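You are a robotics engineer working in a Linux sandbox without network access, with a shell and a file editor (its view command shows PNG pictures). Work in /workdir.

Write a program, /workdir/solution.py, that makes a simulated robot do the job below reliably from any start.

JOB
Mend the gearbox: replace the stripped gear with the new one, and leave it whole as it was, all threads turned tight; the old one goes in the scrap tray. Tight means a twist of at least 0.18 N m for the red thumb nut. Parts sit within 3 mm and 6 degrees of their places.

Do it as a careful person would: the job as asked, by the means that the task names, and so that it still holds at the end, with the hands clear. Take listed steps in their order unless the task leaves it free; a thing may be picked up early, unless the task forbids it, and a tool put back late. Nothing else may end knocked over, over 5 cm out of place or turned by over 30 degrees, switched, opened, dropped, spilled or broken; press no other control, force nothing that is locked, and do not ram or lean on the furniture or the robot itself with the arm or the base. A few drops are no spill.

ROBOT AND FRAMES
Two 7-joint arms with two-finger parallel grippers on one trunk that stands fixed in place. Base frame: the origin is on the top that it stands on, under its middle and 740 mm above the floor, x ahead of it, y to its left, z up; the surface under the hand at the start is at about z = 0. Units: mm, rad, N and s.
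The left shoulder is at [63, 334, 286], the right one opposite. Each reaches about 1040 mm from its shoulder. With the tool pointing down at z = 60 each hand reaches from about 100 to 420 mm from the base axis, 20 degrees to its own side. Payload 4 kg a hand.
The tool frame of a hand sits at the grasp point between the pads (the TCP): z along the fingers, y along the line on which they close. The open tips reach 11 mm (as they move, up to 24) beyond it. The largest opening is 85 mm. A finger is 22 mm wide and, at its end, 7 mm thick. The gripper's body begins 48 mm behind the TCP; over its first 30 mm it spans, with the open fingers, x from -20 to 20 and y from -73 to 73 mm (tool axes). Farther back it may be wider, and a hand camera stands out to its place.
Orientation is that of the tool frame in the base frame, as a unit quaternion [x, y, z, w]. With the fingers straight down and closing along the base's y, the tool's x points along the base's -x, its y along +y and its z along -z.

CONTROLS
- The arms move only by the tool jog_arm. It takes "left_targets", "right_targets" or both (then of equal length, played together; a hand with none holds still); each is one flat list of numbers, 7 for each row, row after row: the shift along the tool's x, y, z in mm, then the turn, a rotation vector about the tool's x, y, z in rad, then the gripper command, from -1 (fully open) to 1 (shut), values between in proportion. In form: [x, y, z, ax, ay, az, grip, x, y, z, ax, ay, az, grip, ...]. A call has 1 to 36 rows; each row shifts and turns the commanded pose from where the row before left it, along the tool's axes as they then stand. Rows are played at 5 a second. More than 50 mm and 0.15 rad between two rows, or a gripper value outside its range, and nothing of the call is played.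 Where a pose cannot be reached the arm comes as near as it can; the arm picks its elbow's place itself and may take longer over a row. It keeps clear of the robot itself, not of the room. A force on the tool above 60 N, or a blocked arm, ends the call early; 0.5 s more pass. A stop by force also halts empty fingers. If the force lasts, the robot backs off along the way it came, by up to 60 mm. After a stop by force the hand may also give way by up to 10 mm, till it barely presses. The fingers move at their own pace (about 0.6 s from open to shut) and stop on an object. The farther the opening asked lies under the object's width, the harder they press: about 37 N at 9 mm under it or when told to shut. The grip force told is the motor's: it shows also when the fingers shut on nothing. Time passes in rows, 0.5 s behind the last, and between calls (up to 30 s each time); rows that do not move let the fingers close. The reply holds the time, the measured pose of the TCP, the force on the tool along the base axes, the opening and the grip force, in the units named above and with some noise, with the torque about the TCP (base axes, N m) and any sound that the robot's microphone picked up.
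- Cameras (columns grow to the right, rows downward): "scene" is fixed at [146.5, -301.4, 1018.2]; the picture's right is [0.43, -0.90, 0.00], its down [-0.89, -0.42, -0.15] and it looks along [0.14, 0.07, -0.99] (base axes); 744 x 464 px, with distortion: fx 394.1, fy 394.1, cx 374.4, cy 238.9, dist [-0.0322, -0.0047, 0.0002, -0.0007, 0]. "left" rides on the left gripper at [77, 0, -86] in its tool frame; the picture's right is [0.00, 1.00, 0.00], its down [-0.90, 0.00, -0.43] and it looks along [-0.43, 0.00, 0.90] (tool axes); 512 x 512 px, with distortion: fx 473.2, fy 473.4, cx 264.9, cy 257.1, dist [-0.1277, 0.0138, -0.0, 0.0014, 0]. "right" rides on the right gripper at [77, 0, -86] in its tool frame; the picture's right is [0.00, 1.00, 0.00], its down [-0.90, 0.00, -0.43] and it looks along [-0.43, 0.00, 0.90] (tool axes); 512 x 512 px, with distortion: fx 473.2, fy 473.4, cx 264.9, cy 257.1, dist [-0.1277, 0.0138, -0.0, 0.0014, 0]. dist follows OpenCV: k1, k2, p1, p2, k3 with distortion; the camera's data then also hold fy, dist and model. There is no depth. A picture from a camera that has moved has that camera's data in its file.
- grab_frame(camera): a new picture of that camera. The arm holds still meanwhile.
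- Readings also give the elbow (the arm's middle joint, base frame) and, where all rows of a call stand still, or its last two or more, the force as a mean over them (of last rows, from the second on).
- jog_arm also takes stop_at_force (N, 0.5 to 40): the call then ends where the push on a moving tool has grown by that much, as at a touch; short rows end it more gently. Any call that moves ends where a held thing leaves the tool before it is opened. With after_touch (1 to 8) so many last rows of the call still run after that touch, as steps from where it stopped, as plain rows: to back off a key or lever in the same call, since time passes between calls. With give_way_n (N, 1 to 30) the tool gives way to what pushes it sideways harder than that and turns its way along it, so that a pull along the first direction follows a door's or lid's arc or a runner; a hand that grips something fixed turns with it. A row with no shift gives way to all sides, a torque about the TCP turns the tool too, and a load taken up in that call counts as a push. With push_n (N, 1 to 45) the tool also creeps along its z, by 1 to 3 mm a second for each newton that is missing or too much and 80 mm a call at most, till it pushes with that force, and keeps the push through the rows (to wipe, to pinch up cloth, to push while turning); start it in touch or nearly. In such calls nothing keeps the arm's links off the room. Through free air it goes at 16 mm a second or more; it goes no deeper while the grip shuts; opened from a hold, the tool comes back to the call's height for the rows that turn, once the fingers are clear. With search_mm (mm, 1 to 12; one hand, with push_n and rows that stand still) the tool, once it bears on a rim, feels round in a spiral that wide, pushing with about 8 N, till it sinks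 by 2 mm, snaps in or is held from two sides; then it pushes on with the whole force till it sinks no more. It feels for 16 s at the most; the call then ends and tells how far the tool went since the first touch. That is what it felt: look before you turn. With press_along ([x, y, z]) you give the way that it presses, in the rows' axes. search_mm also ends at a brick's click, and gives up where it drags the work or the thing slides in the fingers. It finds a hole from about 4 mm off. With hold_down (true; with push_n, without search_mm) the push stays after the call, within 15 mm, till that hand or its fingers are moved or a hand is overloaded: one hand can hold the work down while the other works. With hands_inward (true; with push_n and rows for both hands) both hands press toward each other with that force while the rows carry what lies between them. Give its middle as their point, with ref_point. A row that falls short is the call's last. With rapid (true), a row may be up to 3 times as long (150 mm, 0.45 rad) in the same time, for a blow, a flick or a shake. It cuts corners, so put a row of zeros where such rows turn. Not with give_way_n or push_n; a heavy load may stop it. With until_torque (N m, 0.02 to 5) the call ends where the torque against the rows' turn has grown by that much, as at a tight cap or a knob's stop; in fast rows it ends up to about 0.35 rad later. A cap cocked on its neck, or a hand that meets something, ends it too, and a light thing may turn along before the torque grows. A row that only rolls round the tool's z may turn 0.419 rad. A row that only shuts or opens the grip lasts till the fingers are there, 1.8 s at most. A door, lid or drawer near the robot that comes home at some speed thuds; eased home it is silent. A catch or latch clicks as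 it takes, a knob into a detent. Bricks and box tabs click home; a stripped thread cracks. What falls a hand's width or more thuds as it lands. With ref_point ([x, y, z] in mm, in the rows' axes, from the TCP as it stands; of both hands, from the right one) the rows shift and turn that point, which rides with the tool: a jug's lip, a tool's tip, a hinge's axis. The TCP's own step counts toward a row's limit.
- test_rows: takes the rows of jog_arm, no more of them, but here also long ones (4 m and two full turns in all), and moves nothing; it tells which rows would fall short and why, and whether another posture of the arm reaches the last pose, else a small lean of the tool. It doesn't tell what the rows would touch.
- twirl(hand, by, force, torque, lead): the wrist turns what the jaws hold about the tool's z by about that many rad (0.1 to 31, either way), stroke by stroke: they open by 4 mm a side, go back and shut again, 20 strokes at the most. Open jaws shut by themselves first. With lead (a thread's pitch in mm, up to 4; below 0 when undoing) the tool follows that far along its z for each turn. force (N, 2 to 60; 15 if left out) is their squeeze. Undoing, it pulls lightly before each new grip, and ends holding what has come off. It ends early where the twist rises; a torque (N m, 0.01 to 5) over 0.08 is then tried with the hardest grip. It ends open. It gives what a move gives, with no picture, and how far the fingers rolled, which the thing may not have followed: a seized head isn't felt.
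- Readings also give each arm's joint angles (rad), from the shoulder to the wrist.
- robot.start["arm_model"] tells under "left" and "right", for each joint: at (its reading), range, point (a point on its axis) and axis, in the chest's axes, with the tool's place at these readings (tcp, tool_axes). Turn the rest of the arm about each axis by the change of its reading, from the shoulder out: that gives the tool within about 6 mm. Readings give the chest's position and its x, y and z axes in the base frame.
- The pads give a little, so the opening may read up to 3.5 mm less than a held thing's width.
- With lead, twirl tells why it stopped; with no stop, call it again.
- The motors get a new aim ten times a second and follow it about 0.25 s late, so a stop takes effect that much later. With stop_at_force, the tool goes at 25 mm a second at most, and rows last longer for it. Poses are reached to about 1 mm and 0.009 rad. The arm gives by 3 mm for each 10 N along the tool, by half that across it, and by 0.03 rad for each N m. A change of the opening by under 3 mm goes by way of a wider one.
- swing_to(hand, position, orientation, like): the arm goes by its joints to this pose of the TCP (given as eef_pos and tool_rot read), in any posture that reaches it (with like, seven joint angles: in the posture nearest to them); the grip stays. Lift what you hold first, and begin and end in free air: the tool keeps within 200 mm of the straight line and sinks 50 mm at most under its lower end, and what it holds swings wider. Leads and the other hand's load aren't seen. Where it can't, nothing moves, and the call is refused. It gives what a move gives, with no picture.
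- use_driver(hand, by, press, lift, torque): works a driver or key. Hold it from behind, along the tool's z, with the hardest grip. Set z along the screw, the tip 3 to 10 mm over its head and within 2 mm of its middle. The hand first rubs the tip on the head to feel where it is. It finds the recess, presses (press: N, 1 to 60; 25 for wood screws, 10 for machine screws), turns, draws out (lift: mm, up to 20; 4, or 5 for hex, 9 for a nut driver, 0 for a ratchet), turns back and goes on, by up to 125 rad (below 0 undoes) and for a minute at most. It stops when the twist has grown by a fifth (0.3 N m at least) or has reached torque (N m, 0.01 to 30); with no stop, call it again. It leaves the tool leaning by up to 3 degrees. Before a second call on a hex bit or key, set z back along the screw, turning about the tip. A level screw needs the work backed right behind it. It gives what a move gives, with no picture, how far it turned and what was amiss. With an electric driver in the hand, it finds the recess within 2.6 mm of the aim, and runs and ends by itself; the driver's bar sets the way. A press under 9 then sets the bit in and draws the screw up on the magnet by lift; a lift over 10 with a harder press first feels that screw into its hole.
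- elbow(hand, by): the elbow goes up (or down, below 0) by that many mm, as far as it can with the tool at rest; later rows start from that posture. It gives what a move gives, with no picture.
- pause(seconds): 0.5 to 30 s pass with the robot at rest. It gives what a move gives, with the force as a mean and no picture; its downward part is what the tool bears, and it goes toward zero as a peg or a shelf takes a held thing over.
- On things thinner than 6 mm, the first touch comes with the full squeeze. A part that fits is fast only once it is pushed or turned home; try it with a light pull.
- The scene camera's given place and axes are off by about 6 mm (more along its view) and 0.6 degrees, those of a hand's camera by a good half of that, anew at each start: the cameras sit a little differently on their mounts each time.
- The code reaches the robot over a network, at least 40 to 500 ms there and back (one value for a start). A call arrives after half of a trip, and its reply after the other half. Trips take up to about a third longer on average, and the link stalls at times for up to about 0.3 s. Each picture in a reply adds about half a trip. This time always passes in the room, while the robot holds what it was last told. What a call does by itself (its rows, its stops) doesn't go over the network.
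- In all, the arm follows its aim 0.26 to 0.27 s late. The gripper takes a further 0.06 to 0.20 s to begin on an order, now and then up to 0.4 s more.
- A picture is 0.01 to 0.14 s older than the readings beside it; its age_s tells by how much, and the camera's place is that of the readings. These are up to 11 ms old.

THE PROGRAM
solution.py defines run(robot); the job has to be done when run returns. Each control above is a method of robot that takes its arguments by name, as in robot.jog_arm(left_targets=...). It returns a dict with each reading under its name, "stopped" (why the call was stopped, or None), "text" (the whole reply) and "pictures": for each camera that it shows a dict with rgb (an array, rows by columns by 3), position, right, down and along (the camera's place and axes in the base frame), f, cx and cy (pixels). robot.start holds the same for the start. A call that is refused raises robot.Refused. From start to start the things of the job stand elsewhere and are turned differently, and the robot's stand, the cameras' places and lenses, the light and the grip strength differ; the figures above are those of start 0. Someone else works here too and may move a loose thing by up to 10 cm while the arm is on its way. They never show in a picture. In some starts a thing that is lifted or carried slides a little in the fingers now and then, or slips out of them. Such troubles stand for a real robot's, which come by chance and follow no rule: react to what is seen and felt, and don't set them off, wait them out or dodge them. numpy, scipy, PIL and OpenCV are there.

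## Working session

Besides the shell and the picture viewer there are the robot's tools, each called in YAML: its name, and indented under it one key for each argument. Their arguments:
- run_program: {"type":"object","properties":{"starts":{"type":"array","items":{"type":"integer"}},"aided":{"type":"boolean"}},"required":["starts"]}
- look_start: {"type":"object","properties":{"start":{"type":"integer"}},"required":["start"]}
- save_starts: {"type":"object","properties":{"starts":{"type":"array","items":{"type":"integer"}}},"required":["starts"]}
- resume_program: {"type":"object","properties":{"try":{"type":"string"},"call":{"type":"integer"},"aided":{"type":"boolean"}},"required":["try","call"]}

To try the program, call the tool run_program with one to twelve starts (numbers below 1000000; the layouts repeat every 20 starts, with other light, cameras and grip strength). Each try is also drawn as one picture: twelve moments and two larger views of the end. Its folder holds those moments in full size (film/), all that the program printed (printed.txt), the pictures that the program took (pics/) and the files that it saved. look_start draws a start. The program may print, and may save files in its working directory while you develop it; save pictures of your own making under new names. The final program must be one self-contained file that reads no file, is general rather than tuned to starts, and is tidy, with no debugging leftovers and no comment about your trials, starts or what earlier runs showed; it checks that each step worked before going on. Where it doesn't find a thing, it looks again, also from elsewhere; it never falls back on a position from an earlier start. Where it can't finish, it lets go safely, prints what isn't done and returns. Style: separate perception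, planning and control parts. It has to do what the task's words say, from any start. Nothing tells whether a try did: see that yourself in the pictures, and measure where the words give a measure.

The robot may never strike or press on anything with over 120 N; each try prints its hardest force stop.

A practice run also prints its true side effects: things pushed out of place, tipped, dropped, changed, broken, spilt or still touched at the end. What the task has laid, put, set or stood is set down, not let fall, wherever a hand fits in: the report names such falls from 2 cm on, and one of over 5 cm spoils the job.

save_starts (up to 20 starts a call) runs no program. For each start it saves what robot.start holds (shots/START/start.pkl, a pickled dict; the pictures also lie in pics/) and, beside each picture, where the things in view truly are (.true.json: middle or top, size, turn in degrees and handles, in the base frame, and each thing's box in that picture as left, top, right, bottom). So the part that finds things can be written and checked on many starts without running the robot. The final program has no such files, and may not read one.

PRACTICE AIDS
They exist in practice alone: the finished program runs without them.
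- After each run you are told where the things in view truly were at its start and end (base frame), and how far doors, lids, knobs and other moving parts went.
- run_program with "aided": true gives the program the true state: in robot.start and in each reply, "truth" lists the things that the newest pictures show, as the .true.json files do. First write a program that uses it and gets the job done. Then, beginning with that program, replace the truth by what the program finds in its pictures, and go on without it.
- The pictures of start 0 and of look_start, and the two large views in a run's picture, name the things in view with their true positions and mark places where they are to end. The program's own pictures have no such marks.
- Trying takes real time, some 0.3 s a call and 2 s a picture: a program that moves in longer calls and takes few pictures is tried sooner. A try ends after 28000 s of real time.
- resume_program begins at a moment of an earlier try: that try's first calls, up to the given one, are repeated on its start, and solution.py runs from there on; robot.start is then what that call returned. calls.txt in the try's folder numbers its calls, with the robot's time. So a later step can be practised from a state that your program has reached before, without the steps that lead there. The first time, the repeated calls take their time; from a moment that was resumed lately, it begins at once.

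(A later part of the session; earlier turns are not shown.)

```bash
cd /workdir; cat src/12_survey.py src/20_planning.py
```

```text
def pose_through(model, seen):
    """The upright pose that brings the model's points nearest to the seen ones."""
    model, seen = (np.asarray(points)[:, 0] + 1j * np.asarray(points)[:, 1] for points in (model, seen))
    yaw = np.angle(np.vdot(model - model.mean(), seen - seen.mean()))
    origin = seen.mean() - model.mean() * np.exp(1j * yaw)
    return upright(origin.real, origin.imag, 0, yaw)


def footprints(view, colour, z, least=12):
    """The patches of a colour, laid on the plane at height z: middle, sides and yaw of the box round each."""
    for outline in view.blobs(colour, least):
        if view.inside(outline, 2).all():
            middle, sides, degrees = cv2.minAreaRect(view.on_plane(outline, z)[:, :2].astype(np.float32))
            turn = TURN / 4 * (sides[1] > sides[0])
            yield np.array(middle), sorted(sides, reverse=True), np.radians(degrees) + turn


def find_gearbox(views):
    """The gearbox's rough pose, from red patches that stand as its three nuts do; or None."""
    spots = np.array([middle for view in views for middle, sides, _ in footprints(view, "red", NUT_TOPS[0, 2] - 4)
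                      if sides[1] > 17 and sides[0] < 48]).reshape(-1, 2)
    best, most = None, 0
    span = np.linalg.norm(STUDS[2] - STUDS[0])
    for first, second in permutations(spots, 2):
        if abs(np.linalg.norm(first - second) - span) > 14:
            continue
        pose = pose_through(STUDS[[0, 2]], [first, second])
        near = np.linalg.norm(carried(pose, NUT_TOPS)[:, None, :2] - spots, axis=2) < 15
        if near.any(axis=1).all() and near.sum() > most:
            studs, found = np.nonzero(near)
            best, most = pose_through(STUDS[studs], spots[found]), near.sum()
    return best


def find_tray(views):
    """The tray's pose, from the pictures that show all of its rim; or None."""
    found = [(middle, yaw, view.scale_at((*middle, 0))) for view in views
             for middle, sides, yaw in footprints(view, "yellow", TRAY[2], 300)
             if abs(sides[0] - TRAY[0]) < 16 and abs(sides[1] - TRAY[1]) < 16]
    if not found:
        return None
    middle, yaw, _ = max(found, key=lambda sighting: sighting[2])
    return upright(*middle, 0, yaw)


def nut_middle(view, top, reach):
    """The pixel of the middle of a nut's brass insert, within reach (mm) of where top shows; or None."""
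    insert = Outline.circle(3.2, 0) + Outline.circle(4.75, 0)
    if len(Outline.circle(10, 0).shown(view, rigid(top)).rings) < 12:
        return None
    start = search_outline(view, insert, rigid(top), reach)
    shift, share = fit_outline(view, insert, lambda p: start @ rigid((*p, 0)), (2, 2))
    middle = start @ rigid((*shift, 0))
    is_red = view.at(view.mask("red"), carried(middle, Outline.circle(8.5, 0).points)).mean() > 0.8
    return view.project(middle[:3, 3]) if share > 0.6 and is_red else None


def calibrate(camera, views, box):
    """Finds how the camera sits on its mount, and the gearbox's exact pose, from views of the nuts.
    Gives that pose and the middling error in pixels, which is infinite if too few nuts were seen."""
    for reach in (14, 2):
        tops = carried(box, NUT_TOPS)
        sightings = [(view, i, nut_middle(view, tops[i], reach)) for view in views for i in range(3)]
        sightings = [sighting for sighting in sightings if sighting[2] is not None]
        if len(sightings) < 10 or len({i for _, i, _ in sightings}) < 3:
            return box, np.inf

        def errors(p):
            mount, tops = rigid(p[:3], p[3:6] / 500), carried(upright(*p[6:9], p[9] / 100), NUT_TOPS)
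            misses = [view.project(tops[i], view.given @ mount) - pixel for view, i, pixel in sightings]
            return np.concatenate([*misses, p[:6] / 10, p[8:9] / 3])

        fit = least_squares(errors, [*np.zeros(6), *box[:3, 3], yaw_of(box) * 100], loss="soft_l1", f_scale=0.5)
        camera.mount, box = rigid(fit.x[:3], fit.x[3:6] / 500), upright(*fit.x[6:9], fit.x[9] / 100)
    camera.calibrated = True
    return box, np.median(np.abs(fit.fun[:2 * len(sightings)]))


class TableMap:
    """How high things may stand: whatever a picture shows bare table behind is empty, and so is all above it."""

    CELL, TOP = 8.0, 288.0
    CORNER, SHAPE = np.array([-280.0, -1120.0]), (145, 280)

    def __init__(self):
        self.cells = self.CORNER + self.CELL * np.moveaxis(np.indices(self.SHAPE), 0, -1)
        self.height = np.full(self.SHAPE, self.TOP)
        self._known = {}

    def carve(self, view):
        doubt = 5 if view.camera.calibrated else 13
        bare = cv2.erode(view.mask("table").astype(np.uint8), cv2.getStructuringElement(cv2.MORPH_ELLIPSE, (doubt, doubt)))
        for z in np.arange(0, self.TOP, 2 * self.CELL):
            open_question = self.height > z
            cells = self.cells[open_question]
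            empty = view.at(bare, np.column_stack([cells, np.full(len(cells), z)]))
            if empty.any():
                self.height[open_question] = np.where(empty, z, self.height[open_question])
                self._known = {}

    def leave_out(self, solid, margin):
        """Forgets a thing that is modelled by itself."""
        self.height[solid.flat_distance(self.cells) < margin] = 0
        self._known = {}

    def room_around(self, points, height):
        """How far points of the table are from the nearest thing that may be higher than this."""
        if height not in self._known:
            self._known[height] = distance_transform_edt(np.pad(self.height <= height, 1))[1:-1, 1:-1]
        index = (points[..., :2] - self.CORNER) / self.CELL
        return (self._sample(height, index) - 0.5) * self.CELL

    def to_wall(self, points):
        """How far points are from the table's edges ahead of the robot, where a wall may stand."""
        if "wall" not in self._known:
            bare = cv2.morphologyEx((self.height == 0).astype(np.uint8), cv2.MORPH_OPEN, np.ones((7, 7), np.uint8))
            _, labels, stats, _ = cv2.connectedComponentsWithStats(bare, connectivity=4)
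            table = self.cells[labels == 1 + np.argmax(stats[1:, cv2.CC_STAT_AREA])]
            ways = direction(np.radians(np.arange(-60, 61, 2.5))).T
            self._known["wall"] = ((table @ ways).max(axis=0) - self.cells @ ways).min(axis=-1)
        return self._sample("wall", (points[..., :2] - self.CORNER) / self.CELL)

    def _sample(self, name, index):
        return map_coordinates(self._known[name], np.moveaxis(index, -1, 0), order=1, mode="nearest")

    def distance(self, points):
        """How far points of the room are from the nearest thing."""
        if "space" not in self._known:
            self._known["space"] = distance_transform_edt(np.arange(0, self.TOP + 120, self.CELL) >= self.height[..., None])
        index = (points - [*self.CORNER, 0]) / self.CELL
        return (self._sample("space", index) - 0.5) * self.CELL


# ======================================================================================================
# Planning
# ======================================================================================================

LEANS = (0.0, 0.12, -0.12, 0.24, -0.24, 0.35, -0.35)
MOST_ROLL = 2.6         # of the hand from the middle of its wrist's range
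TRAVEL_FLOOR = 48.0     # loose things that stand where they are not expected are lower than this
HIGH = 340.0            # a hand at this height is over everything on the table
SHELF = (185.0, 540.0)  # how far the shelf reaches out from the wall, and the height that stays under it


class Arm:
    """What an arm can reach, judged by the distance from its shoulder to its wrist."""

    def __init__(self, model, chest):
        points = np.array(model["point"]) + chest
        upper, fore = np.linalg.norm(points[3] - points[1]), np.linalg.norm(points[5] - points[3])
        self.shoulder = np.array([*points[0, :2], points[1, 2]])
        self.tool = np.linalg.norm(points[5] - chest - model["tcp"])
        self.nearest, self.farthest = sorted(np.sqrt(upper ** 2 + fore ** 2 + 2 * upper * fore * np.cos(model["range"][3])))
        self.roll_sign = -np.sign(np.array(model["axis"][6]) @ np.array(model["tool_axes"][2]))

    def azimuth(self, point):
        return bearing(np.asarray(point[:2]) - self.shoulder[:2])

    def unwound(self, point, heading, joints=None):
        """The heading, give or take whole turns, that the wrist has with these joint angles, or else
        the one nearest to the middle of its range."""
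        middle = self.azimuth(point) + (0 if joints is None else self.roll_sign * joints[6])
        return middle + wrap(heading - middle)

    def polar(self, azimuth, radius, z, roll=0.0, lean=0.0):
        return np.array([*(self.shoulder[:2] + radius * direction(azimuth)), z, azimuth + roll, lean])

    def as_polar(self, stance):
        azimuth = self.azimuth(stance)
        return np.array([azimuth, np.linalg.norm(stance[:2] - self.shoulder[:2]), stance[2], stance[3] - azimuth, stance[4]])

    def wrist(self, stance):
        return carried(tool_frame(stance), (0, 0, -self.tool))

    def margin(self, stance):
        """How far the wrist is from the limits of its reach; below 0 beyond them."""
        offset = self.wrist(stance) - self.shoulder
        distance = np.linalg.norm(offset)
        return min(distance - self.nearest, self.farthest - distance, np.linalg.norm(offset[:2]) - 130)

    def swivel(self, stance, elbow):
        """By how much the elbow is turned aside from its highest place."""
        along = self.wrist(stance) - self.shoulder
        aside = np.cross(UP, along)
        return np.arctan2((elbow - self.shoulder) @ aside, (elbow - self.shoulder) @ np.cross(along, aside) / np.linalg.norm(along))


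class Bench:
    """The table and all that is known to stand on it."""

    FAR = 40.0      # clearances are not told apart beyond this

    def __init__(self, arms):
        self.map = TableMap()
        self.box = self.tray = None
        self.parts, self.strays = [], []
        self.pillars = [Solid(upright(*foot), HIGH, 56) for foot in [(0, 0)] + [arm.shoulder[:2] for arm in arms]]

    def solids(self, without=None):
        solids = self.pillars + self.strays
        solids += [] if self.box is None else housing_solids(self.box)
        solids += [] if self.tray is None else tray_solids(self.tray)
        for part in self.parts:
            if part is not without and part.place != "hand" and part.pose is not None:
                solids += part.kind.solids(part.pose)
        return solids

    def clearance(self, frames, spheres, without=None, floor=-np.inf):
        """For each frame, how near spheres that ride with it come to anything."""
        frames = np.asarray(frames)
        points = np.einsum("fij,sj->fsi", frames[:, :3, :3], spheres[:, :3]) + frames[:, None, :3, 3]
        radii = np.broadcast_to(spheres[:, 3], points.shape[:2])
        wall = self.map.to_wall(points)
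        shelf = np.hypot(np.maximum(wall - SHELF[0], 0), np.maximum(SHELF[1] - points[..., 2], 0))
        gaps = np.min([self.map.distance(points), points[..., 2] - floor, wall, shelf], axis=0) - radii
        for solid in self.solids(without):
            reach = radii + self.FAR
            near = points[..., 2] - reach < solid.pose[2, 3] + solid.top
            near &= np.abs(points[..., :2] - solid.pose[:2, 3]).max(axis=-1) < reach + solid.radius + np.hypot(*solid.half)
            gaps[near] = np.minimum(gaps[near], solid.distance(points[near]) - radii[near])
        return np.minimum(gaps.min(axis=1), self.FAR)

    def room_around(self, points, without=None):
        """How far points of the table are from the nearest thing."""
        solids = self.solids(without) + ([] if self.tray is None else [Solid(self.tray, 0, 20, (45, 35))])
        return np.min([self.map.room_around(points, 0)] + [solid.flat_distance(points) for solid in solids], axis=0)


@dataclass
class Option:
    """A stance to work at, how far the hand must be able to rise from it, and what speaks against it."""
    stance: np.ndarray
    rise: float
    cost: float = 0.0

    @property
    def hover(self):
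        return raised(self.stance, self.rise)


def rated(bench, arm, options, opening, without=None, least=1.0):
    """The options that the arm reaches and that leave the hand room, the best first."""
    options = [option for option in options if abs(arm.as_polar(option.stance)[3]) <= MOST_ROLL
               and min(arm.margin(option.stance), arm.margin(raised(option.hover, 20))) > 6]
    if not options:
        return []
    gaps = bench.clearance([tool_frame(option.stance) for option in options], hand_spheres(opening), without)
    for option, gap in zip(options, gaps):
        cramped = max(0.0, 25 - min(arm.margin(option.stance), arm.margin(option.hover)))
        option.cost += (12 / (max(gap, 0) + 2) + 6 * abs(option.stance[4]) + cramped / 20
                        + 0.15 * arm.as_polar(option.stance)[3] ** 2)
    return sorted((option for option, gap in zip(options, gaps) if gap >= least), key=lambda option: option.cost)


def jaw_gap(kind):
    """The opening with which the fingers come down round a part."""
    return kind.grip_width + 12


def grip_stance(kind, pose, heading, lean):
    """The stance that holds an upright part by the ends of the fingers."""
    tips = kind.grip_height + 11 * abs(np.sin(lean))
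    pad = min(kind.height - tips, 14) / 2
    return stance_with((0, 0, finger_reach(kind.grip_width) - pad), carried(pose, (0, 0, tips + pad)), heading, lean)


def rise_from(kind, pose):
    """How far a part is lifted from where it stands before it travels."""
    return (STUD_TOP + 14 if pose[2, 3] > 15 else TRAVEL_FLOOR + 14) - pose[2, 3] + (8 if kind in (NUT, COVER) else 0)


def grip_headings(kind, pose):
    """The pads lie on two teeth each of a pinion, and along the cover's short or long sides."""
    if kind.pinion:
        return yaw_of(pose) + (np.arange(PINION_TEETH) + 0.5) * TURN / PINION_TEETH
    if kind is COVER:
        return yaw_of(pose) + np.array([1, 3]) * TURN / 4
    return yaw_of(pose) + np.arange(16) * TURN / 16


def grips(bench, arm, part, pose, leans=LEANS):
    """The ways to hold the part when it stands at this pose."""
    kind = part.kind
    options = [Option(grip_stance(kind, pose, arm.unwound(pose[:3, 3], heading), lean), rise_from(kind, pose))
               for lean in leans for heading in grip_headings(kind, pose)]
    return rated(bench, arm, options, jaw_gap(kind), part)


def stance_holding(arm, held, pose):
    """The stance that brings a part, whose pose in the tool frame is held, to an upright pose."""
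    lean = np.arctan2(held[0, 2], -held[2, 2])
    lean = next((usual for usual in LEANS if abs(usual - lean) < 0.015), lean)
    heading = yaw_of(pose) - yaw_of(tool_frame((0, 0, 0, 0, lean)) @ held)
    return stance_with(held[:3, 3], pose[:3, 3], arm.unwound(pose[:3, 3], heading), lean)


def placings(bench, arm, part, held, pose, symmetry):
    """The ways to put the held part at a pose, or at one of so many that are turned evenly from it."""
    poses = [pose @ upright(0, 0, 0, i * TURN / symmetry) for i in range(symmetry)]
    options = [Option(stance_holding(arm, held, turned), rise_from(part.kind, pose)) for turned in poses]
    return rated(bench, arm, options, jaw_gap(part.kind), part)


def free_spots(bench, arm, part, need):
    """Points of the table with so much room round the part, those that are handy for the arm first."""
    spots = bench.map.cells[::3, ::3].reshape(-1, 2)
    room = bench.room_around(spots, part) - (PLATE[1] / 2 if part.kind is COVER else part.kind.radius)
    radius = np.linalg.norm(spots - arm.shoulder[:2], axis=1)
    cost = (np.linalg.norm(spots - bench.box[:2, 3], axis=1) + 3 * np.maximum(0, 65 - room)
            + 2 * np.maximum(0, 150 - bench.map.room_around(spots, 100)) + 2 * np.maximum(0, np.abs(radius - 460) - 130)
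            + 3 * np.maximum(0, arm.shoulder[0] + 110 - spots[:, 0])
            + 2 * np.maximum(0, SHELF[0] + 60 - bench.map.to_wall(spots)))
    return [spots[i] for i in np.argsort(cost) if room[i] > need and radius[i] < arm.farthest]


def parkings(bench, arm, part, held, accept=None):
    """Ways to set the held part down on free table, at one spot after another."""
    rim = carried(held, part.kind.spheres()[:, :3])
    for need in (45, 22):
        for spot in free_spots(bench, arm, part, need)[:200]:
            options = placings(bench, arm, part, held, upright(*spot), 12)
            if options and part.kind is COVER:
                room = bench.room_around(np.array([carried(tool_frame(option.stance), rim) for option in options]), part)
                options = [option for option, gaps in zip(options, room) if gaps.min() > need]
            if options and (accept is None or accept(upright(*spot))):
                yield options[0]


def sweep(arm, *stances):
    """Close stances on the way that swings the arm round its shoulder from each stance to the next."""
    way = []
    for start, end in zip(stances, stances[1:]):
        first, last = arm.as_polar(start), arm.as_polar(end)
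        length = np.hypot(np.linalg.norm((last - first)[1:3]), (last[0] - first[0]) * max(first[1], last[1]))
        count = int(max(length / 40, (abs(end[3] - start[3]) + abs(end[4] - start[4])) / 0.13)) + 1
        way += [arm.polar(*(first + (last - first) * (i + 1) / count)) for i in range(count)]
    return way


def routes(bench, arm, start, goal, spheres):
    """Ways from start to goal that pass over everything, the lowest first: up, across, and down."""
    for detours in (False, True):
        for z in np.arange(min(start[2], goal[2]), max(start[2], goal[2], HIGH) + 25, 25):
            first, last = at_height(start, max(start[2], z)), at_height(goal, max(goal[2], z))
            if min(arm.margin(first), arm.margin(last)) < 0 and z > min(start[2], goal[2]):
                continue
            for stops in _stops(arm, first, last) if detours else [[]]:
                way = sweep(arm, first, *stops, last)
                if min(arm.margin(stance) for stance in way) > min(2, arm.margin(start)):
                    gaps = bench.clearance([tool_frame(stance) for stance in [first] + way], spheres, floor=TRAVEL_FLOOR)
                    ends = [bench.clearance([tool_frame(raised(stance, by)) for by in (0, 60, 120)], spheres).max()
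                            for stance in (first, last)]
                    if gaps.min() > np.clip(min(ends) - 2, 2, 11):
                        yield [first] + way + [goal]
                        break


def _stops(arm, first, last):
    """Stops on the way at which the hand does all its turning."""
    ends = np.array([arm.as_polar(first), arm.as_polar(last)])
    for share in (0.5, 0.0, 1.0):
        azimuth = ends[0, 0] + share * (ends[1, 0] - ends[0, 0])
        for radius in (450, 340, 560):
            yield [arm.polar(azimuth, radius, ends[:, 2].max(), *end[3:]) for end in ends]


def viewpoints(bench, arm, target, distance, rolls, leans=(0.0, 0.2, -0.2, 0.35, -0.35)):
    """For each roll, a stance from which the camera looks down at the target, if the arm has one."""
    sight = HAND_CAMERA + distance * np.array([-0.33, 0, 0.944])
    stances = []
    for roll in rolls:
        options = [Option(stance_with(sight, target, arm.azimuth(target) + roll, lean), 0) for lean in leans]
        stances += [option.stance for option in rated(bench, arm, options, OPEN, least=15)[:1]]
    return stances


def resting_stances(bench, arm, busy):
    """Stances high over table that has been seen, the farthest from the busy points first."""
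    stances = np.array([arm.polar(azimuth, radius, HIGH) for azimuth in np.arange(-2.0, 2.01, 0.1)
                        for radius in (300, 360, 420, 480, 540)])
    away = np.linalg.norm(stances[:, None, :2] - np.asarray(busy)[:, :2], axis=2).min(axis=1)
    outward = stances[:, 1] * np.sign(arm.shoulder[1]) > abs(arm.shoulder[1]) - 100
    roomy = (bench.map.room_around(stances, 200) > 130) & (bench.map.to_wall(stances) > SHELF[0] + 70)
    return [stances[i] for i in np.argsort(-away) if outward[i] and roomy[i]]


def turning_range(bench, arm, part, stance_at):
    """The widest span of headings through which the hand can turn a nut; stance_at gives the stance for one."""
    headings = arm.azimuth(part.seat[:3, 3]) + np.linspace(-2.2, 2.2, 23)
    stances = [stance_at(heading) for heading in headings]
    free = bench.clearance([tool_frame(stance) for stance in stances], hand_spheres(jaw_gap(NUT)), part) > 2
    free &= [min(arm.margin(stance), arm.margin(raised(stance, 50))) > 6 for stance in stances]
    runs = [(first, last) for first, last in combinations(range(len(headings)), 2) if free[first:last + 1].all()]
    return headings[list(max(runs, key=lambda run: run[1] - run[0]))] if runs else headings[[11, 11]]


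def meshing_yaw(box, driver_yaw, teeth):
    """The yaw at which a wheel meshes with the pinion that lies before it along the gearbox.
    A gear's yaw is that of a tooth of its pinion and of a gap in its wheel."""
    return yaw_of(box) - PINION_TEETH * wrap(driver_yaw - yaw_of(box), TURN / PINION_TEETH) / teeth
```

```bash
cd /workdir; cat src/30_control.py src/40_job.py
```

```text
# ======================================================================================================
# Control
# ======================================================================================================

class Hand:
    """One arm: keeps track of the pose it was told, and plays stances as rows."""

    ROWS_PER_CALL = 36
    SHIFT, TURN_STEP, ROLL_STEP = 45.0, 0.14, 0.41

    def __init__(self, robot, side):
        self.robot, self.side = robot, side
        self.arm = Arm(robot.start["arm_model"][side], robot.start["chest position"])
        self.camera = Camera()
        self.opening = OPEN
        self.load = self.held = self.stopped = None     # held is the load's pose in the tool frame
        self._read(robot.start)
        self._take_up(0.0)

    def _read(self, reply):
        def reading(name):
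            return np.array(reply[f"{self.side}_{name}"], float)

        self.pose = rigid(reading("eef_pos"), Rotation.from_quat(reading("tool_rot")).as_rotvec())
        self.force = reading("mean force" if f"{self.side}_mean force" in reply else "ft_force")
        self.width = float(reading("gripper_width"))
        self.joints = reading("joint angles")
        self.elbow = reading("elbow")

    def _take_up(self, lean):
        """Goes on from the measured pose, after the arm has stopped short of what it was told."""
        self.aim = self.pose.copy()
        measured = np.arctan2(self.pose[2, 0], -self.pose[2, 2])
        heading = self.arm.unwound(self.pose[:2, 3], bearing(self.pose[:2, 1]) + TURN / 4, self.joints)
        self.stance = np.array([*self.pose[:3, 3], heading, lean if abs(measured - lean) < 0.02 else measured])

    @staticmethod
    def _rows(aim, steps, long_rows=False):
        """The rows for steps (stance, opening), rounded as the robot rounds them, and the aim after each."""
        rows, aims = [], []
        for stance, opening in steps:
            step = np.linalg.inv(aim) @ tool_frame(stance)
            shift = step[:3, 3].round(1)
            turn = Rotation.from_matrix(step[:3, :3]).as_rotvec().round(3)
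            if abs(turn[2]) > 0.145 and not long_rows:
                turn[:2] = shift[:2] = 0
            aim = aim @ rigid(shift, turn)
            rows += [*shift.tolist(), *turn.tolist(), round(1 - 2 * float(opening) / OPEN, 3)]
            aims.append(aim)
        return rows, aims

    def _miss(self, aim):
        """How far the hand is from an aim, where 1 is more than its give and play can account for."""
        off = np.linalg.inv(aim) @ self.pose
        return np.hypot(np.linalg.norm(off[:3, 3]) / 7, Rotation.from_matrix(off[:3, :3]).magnitude() / 0.06)

    def play(self, steps, **stop):
        """Plays steps (stance, opening). Tells whether all were played, with no stop and none falling short."""
        if np.abs(self.aim[:3] - tool_frame(self.stance)[:3]).max(axis=0) @ (50, 50, 50, 1) > 0.3:
            steps = [(self.stance, self.opening)] + steps
        for first in range(0, len(steps), self.ROWS_PER_CALL):
            part, before = steps[first:first + self.ROWS_PER_CALL], self.aim
            rows, aims = self._rows(before, part)
            reply = self.robot.jog_arm(**{f"{self.side}_targets": rows}, **stop)
            self._read(reply)
            self.stopped = reply["stopped"]
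            last = int(np.argmin([self._miss(aim) for aim in aims])) if self.stopped else len(part) - 1
            self.aim, self.stance, self.opening = aims[last], np.array(part[last][0]), part[last][1]
            if self.stopped and "row's line" in self.stopped:
                way = aims[-1][:3, 3] - before[:3, 3]
                shift = way * (way @ (self.pose[:3, 3] - self.aim[:3, 3])) / max(way @ way, 1e-9)
                self.aim, self.stance = rigid(shift) @ self.aim, self.stance + [*shift, 0, 0]
                return False
            if self.stopped or self._miss(self.aim) > 1:
                self._take_up(self.stance[4])
                return False
        return True

    def steps(self, path, opening=None, shift=SHIFT, start=None):
        start, stances = self.stance if start is None else start, []
        for end in path:
            on_the_spot = start[4] == end[4] == 0 and np.allclose(start[:3], end[:3], rtol=0, atol=(0.01, 0.01, 1))
            stances += between(start, end, shift, self.ROLL_STEP if on_the_spot else self.TURN_STEP)
            start = end
        return [(stance, self.opening if opening is None else opening) for stance in stances]

    def move(self, *path, opening=None, shift=SHIFT, **stop):
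        return self.play(self.steps(path, opening, shift), **stop)

    def travel(self, route, opening=None):
        """Follows a route, with a short rest before and after its level part so that no corner is cut."""
        up = self.steps(route[:1])
        return self.play(up + self.steps([*route[:-1], route[-2], route[-1]], opening, start=route[0]))

    def lower(self, stance, force, step=4.0):
        """Goes to the stance unless the hand meets something first; tells whether it got there."""
        return self.move(stance, shift=step, stop_at_force=force)

    def align(self, stance):
        """Goes to a stance in free air and takes out what the arm misses it by."""
        self.move(stance)
        for _ in range(3):
            miss = (self.pose - tool_frame(stance))[:3]
            if np.linalg.norm(miss[:2] @ (0, 0, 25, 1)) < 0.4 and np.abs(miss[:, :3]).max() < 0.006 and abs(miss[2, 3]) < 1:
                break
            self.aim = rigid(0.8 * miss[:, 3] + stance[:3]) @ rigid((0, 0, 0), Rotation.from_matrix(self.pose[:3, :3]).as_rotvec())
            self.stance = np.array(stance)
            self.play([])

    def set_opening(self, opening):
        self.play([(self.stance, opening)])

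    def feel(self):
        """The force on the tool at rest, as a mean."""
        self.play([(self.stance, self.opening)] * 3)
        return self.force

    def can_follow(self, path):
        """Asks the robot whether the arm can follow the stances from where it is."""
        thinned = path[:1] + path[1:-3:len(path) // 20 + 2] + path[1:][-3:]
        stances = [stance for start, end in zip([self.stance] + thinned, thinned) for stance in between(start, end, 1000, 0.9)]
        rows, _ = self._rows(self.aim, [(stance, self.opening) for stance in stances], long_rows=True)
        try:
            return "every row is in reach" in self.robot.test_rows(**{f"{self.side}_targets": rows})["text"]
        except self.robot.Refused:
            return False

    def lift_elbow(self):
        """Brings the elbow back up when rolling the hand has turned it aside."""
        if abs(self.arm.swivel(self.stance, self.elbow)) > 0.4:
            self._read(self.robot.elbow(hand=self.side, by=300))
            self._take_up(self.stance[4])

    def look(self):
        picture = self.robot.grab_frame(camera=self.side)["pictures"][self.side]
        return View(picture, self.camera, self.pose, self.width)

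    def spheres(self, opening=None):
        """The hand and its load."""
        if self.load is None:
            return hand_spheres(self.opening if opening is None else opening)
        load = self.load.kind.spheres()
        return np.vstack([hand_spheres(self.width), np.column_stack([carried(self.held, load[:, :3]), load[:, 3]])])

    @property
    def load_pose(self):
        return self.pose @ self.held

    @property
    def holding(self):
        return self.load is not None and self.width > self.load.kind.grip_width - 6


# ======================================================================================================
# The job
# ======================================================================================================

class Retry(Exception):
    """A step went wrong in a way that starting it anew may mend."""


class Job:
    def __init__(self, robot):
        self.robot = robot
        self.hands = [Hand(robot, side) for side in ("left", "right")]
        self.bench = Bench([hand.arm for hand in self.hands])
        self.scene_camera = Camera()
        self.main = self.active = None
        self.views = []

    # ---------------------------------------------------------------------------------------- getting about

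    def go(self, hand, options, opening=None, tries=12):
        """Takes the hand over the first of the options that the robot confirms, and gives that one."""
        hand.lift_elbow()
        for option in islice(options, tries):
            for route in islice(routes(self.bench, hand.arm, hand.stance, option.hover, hand.spheres(opening)), 2):
                if hand.can_follow(route + [option.stance]):
                    if hand.travel(route, opening):
                        return option
                    raise Retry(f"the {hand.side} arm was stopped on its way: {hand.stopped}")
        return None

    def activate(self, hand):
        """Gets the other arm out of this one's way."""
        if self.active is not hand:
            other = self.hands[1 - self.hands.index(hand)]
            busy = [self.bench.box[:3, 3]] + [part.pose[:3, 3] for part in self.bench.parts if part.pose is not None]
            stances = resting_stances(self.bench, other.arm, busy)
            self.go(other, (Option(stance, 0) for stance in stances), OPEN, tries=30)
            self.active = hand

    def views_of(self, hand, target, distance, rolls):
        """Looks at a point from as many of the rolls as the arm can reach."""
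        for stance in viewpoints(self.bench, hand.arm, target, distance, rolls):
            if self.go(hand, [Option(stance, 0)], OPEN):
                view = hand.look()
                self.bench.map.carve(view)
                yield view

    def scene(self):
        view = View(self.robot.grab_frame(camera="scene")["pictures"]["scene"], self.scene_camera)
        self.bench.map.carve(view)
        return view

    # ---------------------------------------------------------------------------------------- the survey

    def panorama(self, hand):
        """Rolls the hand round, high over the table, and looks every way."""
        azimuth, radius, _, roll, _ = hand.arm.as_polar(hand.stance)
        radius, views = np.clip(radius, 330, 420), []
        for turned in np.copysign(1, roll) * np.linspace(2.5, -2.5, 6):
            hand.move(hand.arm.polar(azimuth, radius, HIGH, turned))
            views.append(hand.look())
            self.bench.map.carve(views[-1])
        hand.move(hand.arm.polar(azimuth, radius, HIGH))
        hand.lift_elbow()
        return views

    def survey(self):
        bench = self.bench
        views = [self.scene()] + self.panorama(self.hands[0]) + self.panorama(self.hands[1])
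        bench.box = find_gearbox(views)
        if bench.box is None:
            raise Stuck("the gearbox was not found")
        self.place_parts()
        self.main = min(self.hands, key=lambda hand: np.abs(np.linalg.norm(
            carried(bench.box, NUT_TOPS)[:, :2] - hand.arm.shoulder[:2], axis=1) - 500).max())
        self.activate(self.main)
        views.append(self.scene())
        bench.tray = find_tray(views)
        self.leave_out()
        close = self.measure_gearbox()
        self.place_parts()
        bench.tray = find_tray(views + close)
        self.new.pose = self.first_sight(views + close)
        self.leave_out()

    def place_parts(self):
        box = self.bench.box
        self.nuts = [Part(NUT, box @ upright(*stud, NUT_SEAT)) for stud in STUDS]
        others = [Part(kind, box @ upright(*seat)) for kind, seat in SEATS.items()]
        self.cover, self.long, self.short, self.orange, self.green, self.old, self.new = others
        self.bench.parts = self.nuts + others
        for part in self.bench.parts:
            part.pose = part.seat
        self.new.pose, self.new.place = None, "table"

    def leave_out(self):
        bench = self.bench
        bench.map.leave_out(Solid(bench.box, 0, half=(106, 82)), 24)
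        if bench.tray is not None:
            bench.map.leave_out(Solid(bench.tray, 0, half=(TRAY[0] / 2, TRAY[1] / 2)), 24)
        if self.new.pose is not None:
            bench.map.leave_out(Solid(self.new.pose, 0, NEW_GEAR.radius), 20)

    def measure_gearbox(self):
        """Looks at the nuts from many sides, which tells the camera's true mounting and the gearbox's place."""
        hand, bench = self.main, self.bench
        views = list(self.views_of(hand, carried(bench.box, (0, 0, 80)), 270, (-2.2, -1.1, 0, 1.1, 2.2)))
        for turn, top in enumerate(carried(bench.box, NUT_TOPS)):
            views += self.views_of(hand, top, 160, (1.9, 0.6, -0.6, -1.9)[::(-1) ** turn])
        bench.box, error = calibrate(hand.camera, views, bench.box)
        if error > 0.8:
            raise Stuck("the gearbox could not be measured")
        for view in views:
            bench.map.carve(view)
        return views

    # ---------------------------------------------------------------------------------------- taking hold

    def grasp(self, hand, part, leans):
        """Closes the fingers on the part where it stands. Gives the option that was used."""
        kind = part.kind
        for _ in range(4):
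            option = self.go(hand, grips(self.bench, hand.arm, part, part.pose, leans), jaw_gap(kind))
            if option is None:
                raise Retry(f"the {hand.side} hand has no way to the {kind.name}")
            expected, part.pose = part.pose, self.sight(hand.look(), part)
            if part.pose is None:
                raise Retry(f"the {kind.name} is not where it was")
            if np.linalg.norm(part.pose[:3, 3] - expected[:3, 3]) < 12:
                break
        options = grips(self.bench, hand.arm, part, part.pose, [option.stance[4]])
        if not options:
            raise Retry(f"there is no room to grasp the {kind.name}")
        option = min(options, key=lambda other: abs(other.stance[3] - option.stance[3]))
        self.close_on(hand, part, option)
        return option

    def close_on(self, hand, part, option):
        kind = part.kind
        hand.move(option.hover, raised(option.stance, kind.height + 15))
        hand.align(raised(option.stance, kind.height - kind.grip_height + 6))
        arrived = hand.lower(option.stance, 5)
        if arrived:
            hand.set_opening(0)
        if not arrived or abs(hand.width - kind.grip_width + 0.5) > 2.5:
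            hand.set_opening(jaw_gap(kind))
            hand.move(option.hover)
            raise Retry(f"the fingers did not get hold of the {kind.name}")
        hand.load, hand.held = part, np.linalg.inv(hand.pose) @ part.pose
        hand.held[1, 3] = 0
        self.note_hold(hand)

    def lift(self, hand, option):
        part = hand.load
        was_seated, part.place = part.place == "seat", "hand"
        lifted = hand.lower(option.hover, 14) if was_seated else hand.move(raised(option.stance, 10), option.hover)
        if not lifted:
            raise Retry(f"the {part.kind.name} did not come up: {hand.stopped}")

    def let_go(self, hand, place, option):
        part = hand.load
        seen = hand.load_pose
        part.pose = upright(*seen[:2, 3], {"table": 0, "tray": TRAY_FLOOR, "seat": part.seat[2, 3]}[place], yaw_of(seen))
        part.place, hand.load = place, None
        hand.set_opening(jaw_gap(part.kind))
        hand.move(raised(hand.stance, 10), at_height(hand.stance, option.hover[2]))

    # ---------------------------------------------------------------------------------------- setting down

    def set_down(self, hand, options, place):
        part = hand.load
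        option = self.go(hand, options)
        if option is None:
            raise Retry(f"the {hand.side} hand has no way to set the {part.kind.name} down")
        self.check_hold(hand)
        floor = TRAY_FLOOR if place == "tray" else 0
        stance = raised(hand.stance, floor - hand.load_pose[2, 3])
        hand.move(raised(stance, 42 if place == "tray" else 30))
        if hand.lower(raised(stance, 4), 4):
            hand.lower(raised(stance, -6), 2.5, step=0.7)
        self.let_go(hand, place, option)
        self.sight(hand.look(), part)

    def park(self, hand, accept=None):
        self.set_down(hand, parkings(self.bench, hand.arm, hand.load, hand.held, accept), "table")

    # ---------------------------------------------------------------------------------------- putting in

    def approach_seat(self, hand):
        """Brings the load to just over its shaft or stud, in line with it. Gives the option for its seat."""
        part = hand.load
        kind, seat = part.kind, part.seat
        if kind.teeth:
            seat = upright(*seat[:3, 3], meshing_yaw(self.bench.box, self.driver_yaw(part), kind.teeth))
        symmetry = 1 if kind is COVER else kind.teeth or 16
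        option = self.go(hand, placings(self.bench, hand.arm, part, hand.held, seat, symmetry))
        if option is None:
            raise Retry(f"the {hand.side} hand has no way to put the {kind.name} in")
        self.check_hold(hand)
        options = placings(self.bench, hand.arm, part, hand.held, seat, symmetry)
        option = min(options, key=lambda other: abs(other.stance[3] - option.stance[3]))
        hand.align(raised(option.stance, (STUD_TOP if kind in (NUT, COVER) else SHAFT_TOP) + 4 - seat[2, 3]))
        return option

    def driver_yaw(self, part):
        return {NEW_GEAR: yaw_of(self.bench.box), GREEN_GEAR: yaw_of(self.new.seat if self.new.pose is None else self.new.pose),
                ORANGE_GEAR: yaw_of(self.green.pose)}[part.kind]

    def insert(self, hand):
        part = hand.load
        option = self.approach_seat(hand)
        hand.lower(raised(option.stance, -3), 6, step=1.5)
        left = hand.load_pose[2, 3] - part.seat[2, 3]
        if left > 1.5:
            raise Stuck(f"the {part.kind.name} stopped {left:.1f} mm short of its seat")
        self.let_go(hand, "seat", option)
        self.sight(hand.look(), part)

    # ---------------------------------------------------------------------------------------- the nuts

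    def nut_stance(self, nut, heading, lean, height):
        return grip_stance(NUT, upright(*nut.seat[:2, 3], height), heading, lean)

    def nut_leans(self, hand, nut):
        """The leans with which the hand can work a nut, the best first, each with its span of headings."""
        spans = {lean: turning_range(self.bench, hand.arm, nut, lambda heading: self.nut_stance(nut, heading, lean, NUT_SEAT))
                 for lean in LEANS}
        return sorted(((lean, span) for lean, span in spans.items() if span[1] - span[0] > 0.7),
                      key=lambda item: (item[1][0] - item[1][1]) * (1.6 if item[0] == 0 else 1 - abs(item[0])))

    def arc(self, nut, start, end, lean, height, climb=0.0):
        count = int(abs(end - start) / (0.4 if lean == 0 else 0.135)) + 1
        return [self.nut_stance(nut, start + (end - start) * share, lean, height + climb * share)
                for share in np.arange(1, count + 1) / count]

    def confirmed_span(self, hand, nut, lean, span):
        """Narrows the span to what the robot confirms; the hand is over the nut."""
        middle, ends = np.clip(hand.stance[3], *span), []
        for end in span:
            for share in (1, 0.85, 0.7, 0.55, 0.4, 0.2, 0):
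                heading = middle + (end - middle) * share
                if hand.can_follow([self.nut_stance(nut, middle, lean, NUT_SEAT + 4)] + self.arc(nut, middle, heading, lean, NUT_SEAT + 4)):
                    break
            ends.append(heading if share == 1 else middle + (heading - middle) * 0.9)
        return ends

    def stroke(self, hand, nut, start, end, height, **stop):
        """Opens, goes back to start, shuts, and turns the nut along its thread. Gives the angle it turned by."""
        lean = hand.stance[4]
        back = self.arc(nut, hand.stance[3], start, lean, height)
        steps = [(hand.stance, jaw_gap(NUT))] + hand.steps(back, jaw_gap(NUT))
        if not hand.play(steps + [(back[-1], 0)]) or not hand.holding:
            raise Retry("the fingers did not get hold of the nut")
        hand.move(*self.arc(nut, start, end, lean, height, (end - start) / TURN * PITCH), **stop)
        return hand.stance[3] - start

    def is_attached(self, hand):
        """Tries the held nut with a light pull."""
        start = hand.stance
        attached = not hand.lower(raised(start, 7), 4, step=1.0)
        if attached:
            hand.move(start)
        return attached

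    def unscrew(self, nut):
        hand = self.main
        lean, span = self.nut_leans(hand, nut)[0]
        option = self.go(hand, [Option(self.nut_stance(nut, heading, lean, NUT_SEAT), 40)
                                for heading in np.mean(span) + np.array([0, 0.3, -0.3])], jaw_gap(NUT))
        low, high = self.confirmed_span(hand, nut, lean, span)
        self.close_on(hand, nut, option)
        turned = 0.0
        while turned < 31 or self.is_attached(hand):
            if turned > 70:
                raise Stuck("a nut does not come off")
            turned += self.stroke(hand, nut, low, high, NUT_SEAT + turned / TURN * PITCH)
        hand.held = np.linalg.inv(hand.pose) @ upright(*nut.seat[:2, 3], NUT_SEAT + min(turned / TURN * PITCH, 6) + 7)
        self.note_hold(hand)
        self.lift(hand, Option(hand.stance, 30))

    def screw_on(self, nut):
        hand = self.main
        lean, span = self.nut_leans(hand, nut)[0]
        self.lift(hand, self.grasp(hand, nut, [lean]))
        option = self.go(hand, [Option(self.nut_stance(nut, heading, lean, NUT_SEAT), 30)
                                for heading in np.mean(span) + np.array([0, 0.3, -0.3])])
        low, high = self.confirmed_span(hand, nut, lean, span)
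        hand.move(*self.arc(nut, hand.stance[3], high, lean, NUT_SEAT + 30))
        self.check_hold(hand)

        def carrying(heading, height):
            return stance_with(hand.held[:3, 3], (*nut.seat[:2, 3], height), heading, lean)

        hand.align(carrying(high, STUD_TOP + 4))
        if hand.lower(carrying(high, STUD_TOP - 6), 3, step=0.7):
            raise Retry("the nut did not meet its stud")
        height = hand.load_pose[2, 3]
        hand.move(carrying(high, height - 1.5))
        for _ in range(4):
            hand.move(*[carrying(heading, height - 1.5 - (high - heading) / TURN * PITCH)
                        for heading in np.linspace(high, low, int((high - low) / 0.135) + 2)[1:]], until_torque=0.15)
            turned = high - hand.stance[3]
            hand.move(raised(hand.stance, 1.5))
            if self.is_attached(hand):
                break
            hand.move(*[carrying(heading, height - 1.5) for heading in np.linspace(low, high, int((high - low) / 0.135) + 2)])
        else:
            raise Retry("the nut did not take the thread")
        while not hand.stopped:
            if turned > 70:
                raise Stuck("a nut does not get tight")
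            turned -= self.stroke(hand, nut, high, low, max(height - turned / TURN * PITCH, NUT_SEAT), until_torque=0.12)
        self.tighten(hand, nut, low, high)
        self.let_go(hand, "seat", option)
        self.sight(hand.look(), nut)

    def tighten(self, hand, nut, low, high):
        lean, start = hand.stance[4], min((low + high) / 2 + 0.35, high)
        for _ in range(4):
            self.stroke(hand, nut, start, start, NUT_SEAT)
            hand.move(*[self.nut_stance(nut, start - 0.02 * i, lean, NUT_SEAT) for i in range(1, 35)], until_torque=0.42)
            if hand.stopped and start - hand.stance[3] < 0.2:
                return

    # ---------------------------------------------------------------------------------------- moving parts

    def leans_for(self, hand, part, pose):
        """The leans with which the hand can hold the part at a pose."""
        return {option.stance[4] for option in grips(self.bench, hand.arm, part, pose) if option.cost < 8}

    def tray_spots(self):
        return [self.bench.tray @ upright(x, y, TRAY_FLOOR) for x, y in ((0, 0), (18, 0), (-18, 0), (0, 10), (0, -10))]

    def leans_at_goal(self, hand, part, goal):
        if goal == "tray":
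            return set().union(*(self.leans_for(hand, part, spot) for spot in self.tray_spots()[:3]))
        if goal == "seat":
            if hand is not self.main:
                return set()
            return {self.nut_leans(hand, part)[0][0]} if part.kind is NUT else self.leans_for(hand, part, part.seat)
        return set(LEANS)

    def attempt(self, part, goal):
        """Brings a part to its seat, the tray or the table; by way of the table if no one grip serves both ends."""
        hands = sorted(self.hands, key=lambda hand: hand is not self.main)
        while part.place != goal:
            takers = [(hand, self.leans_for(hand, part, part.pose)) for hand in hands[:1 if part.place == "seat" else 2]]
            givers = [(hand, self.leans_at_goal(hand, part, goal)) for hand in hands]
            direct = [(hand, leans & ends) for (hand, leans), (_, ends) in zip(takers, givers) if leans & ends]
            hand, leans = next((item for item in direct + takers if item[1]), (None, None))
            if hand is None or not any(ends for _, ends in givers):
                raise Stuck(f"no hand can bring the {part.kind.name} to the {goal}")
            self.activate(hand)
            if part.kind is NUT and part.place == "seat":
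                self.unscrew(part)
            elif part.kind is NUT and direct and goal == "seat":
                self.screw_on(part)
                continue
            else:
                self.lift(hand, self.grasp(hand, part, sorted(leans)))
            if goal == "table":
                self.park(hand)
            elif not direct:
                giver, ends = next(item for item in givers if item[1])
                self.park(hand, lambda spot: self.leans_for(giver, part, spot) & ends)
            elif goal == "tray":
                self.set_down(hand, (option for spot in self.tray_spots() for option in
                                     placings(self.bench, hand.arm, part, hand.held, spot, 12)[:4]), "tray")
            else:
                self.insert(hand)

    def bring(self, part, goal):
        for _ in range(6):
            try:
                return self.attempt(part, goal)
            except Retry as trouble:
                self.recover(trouble)
        raise Stuck(f"the {part.kind.name} could not be brought to the {goal}")

    def mend(self):
        self.survey()
        for part in self.nuts + [self.cover, self.long, self.short, self.orange, self.green]:
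            self.bring(part, "table")
        self.bring(self.old, "tray")
        for part in [self.new, self.green, self.orange, self.long, self.short, self.cover] + self.nuts:
            self.bring(part, "seat")
```

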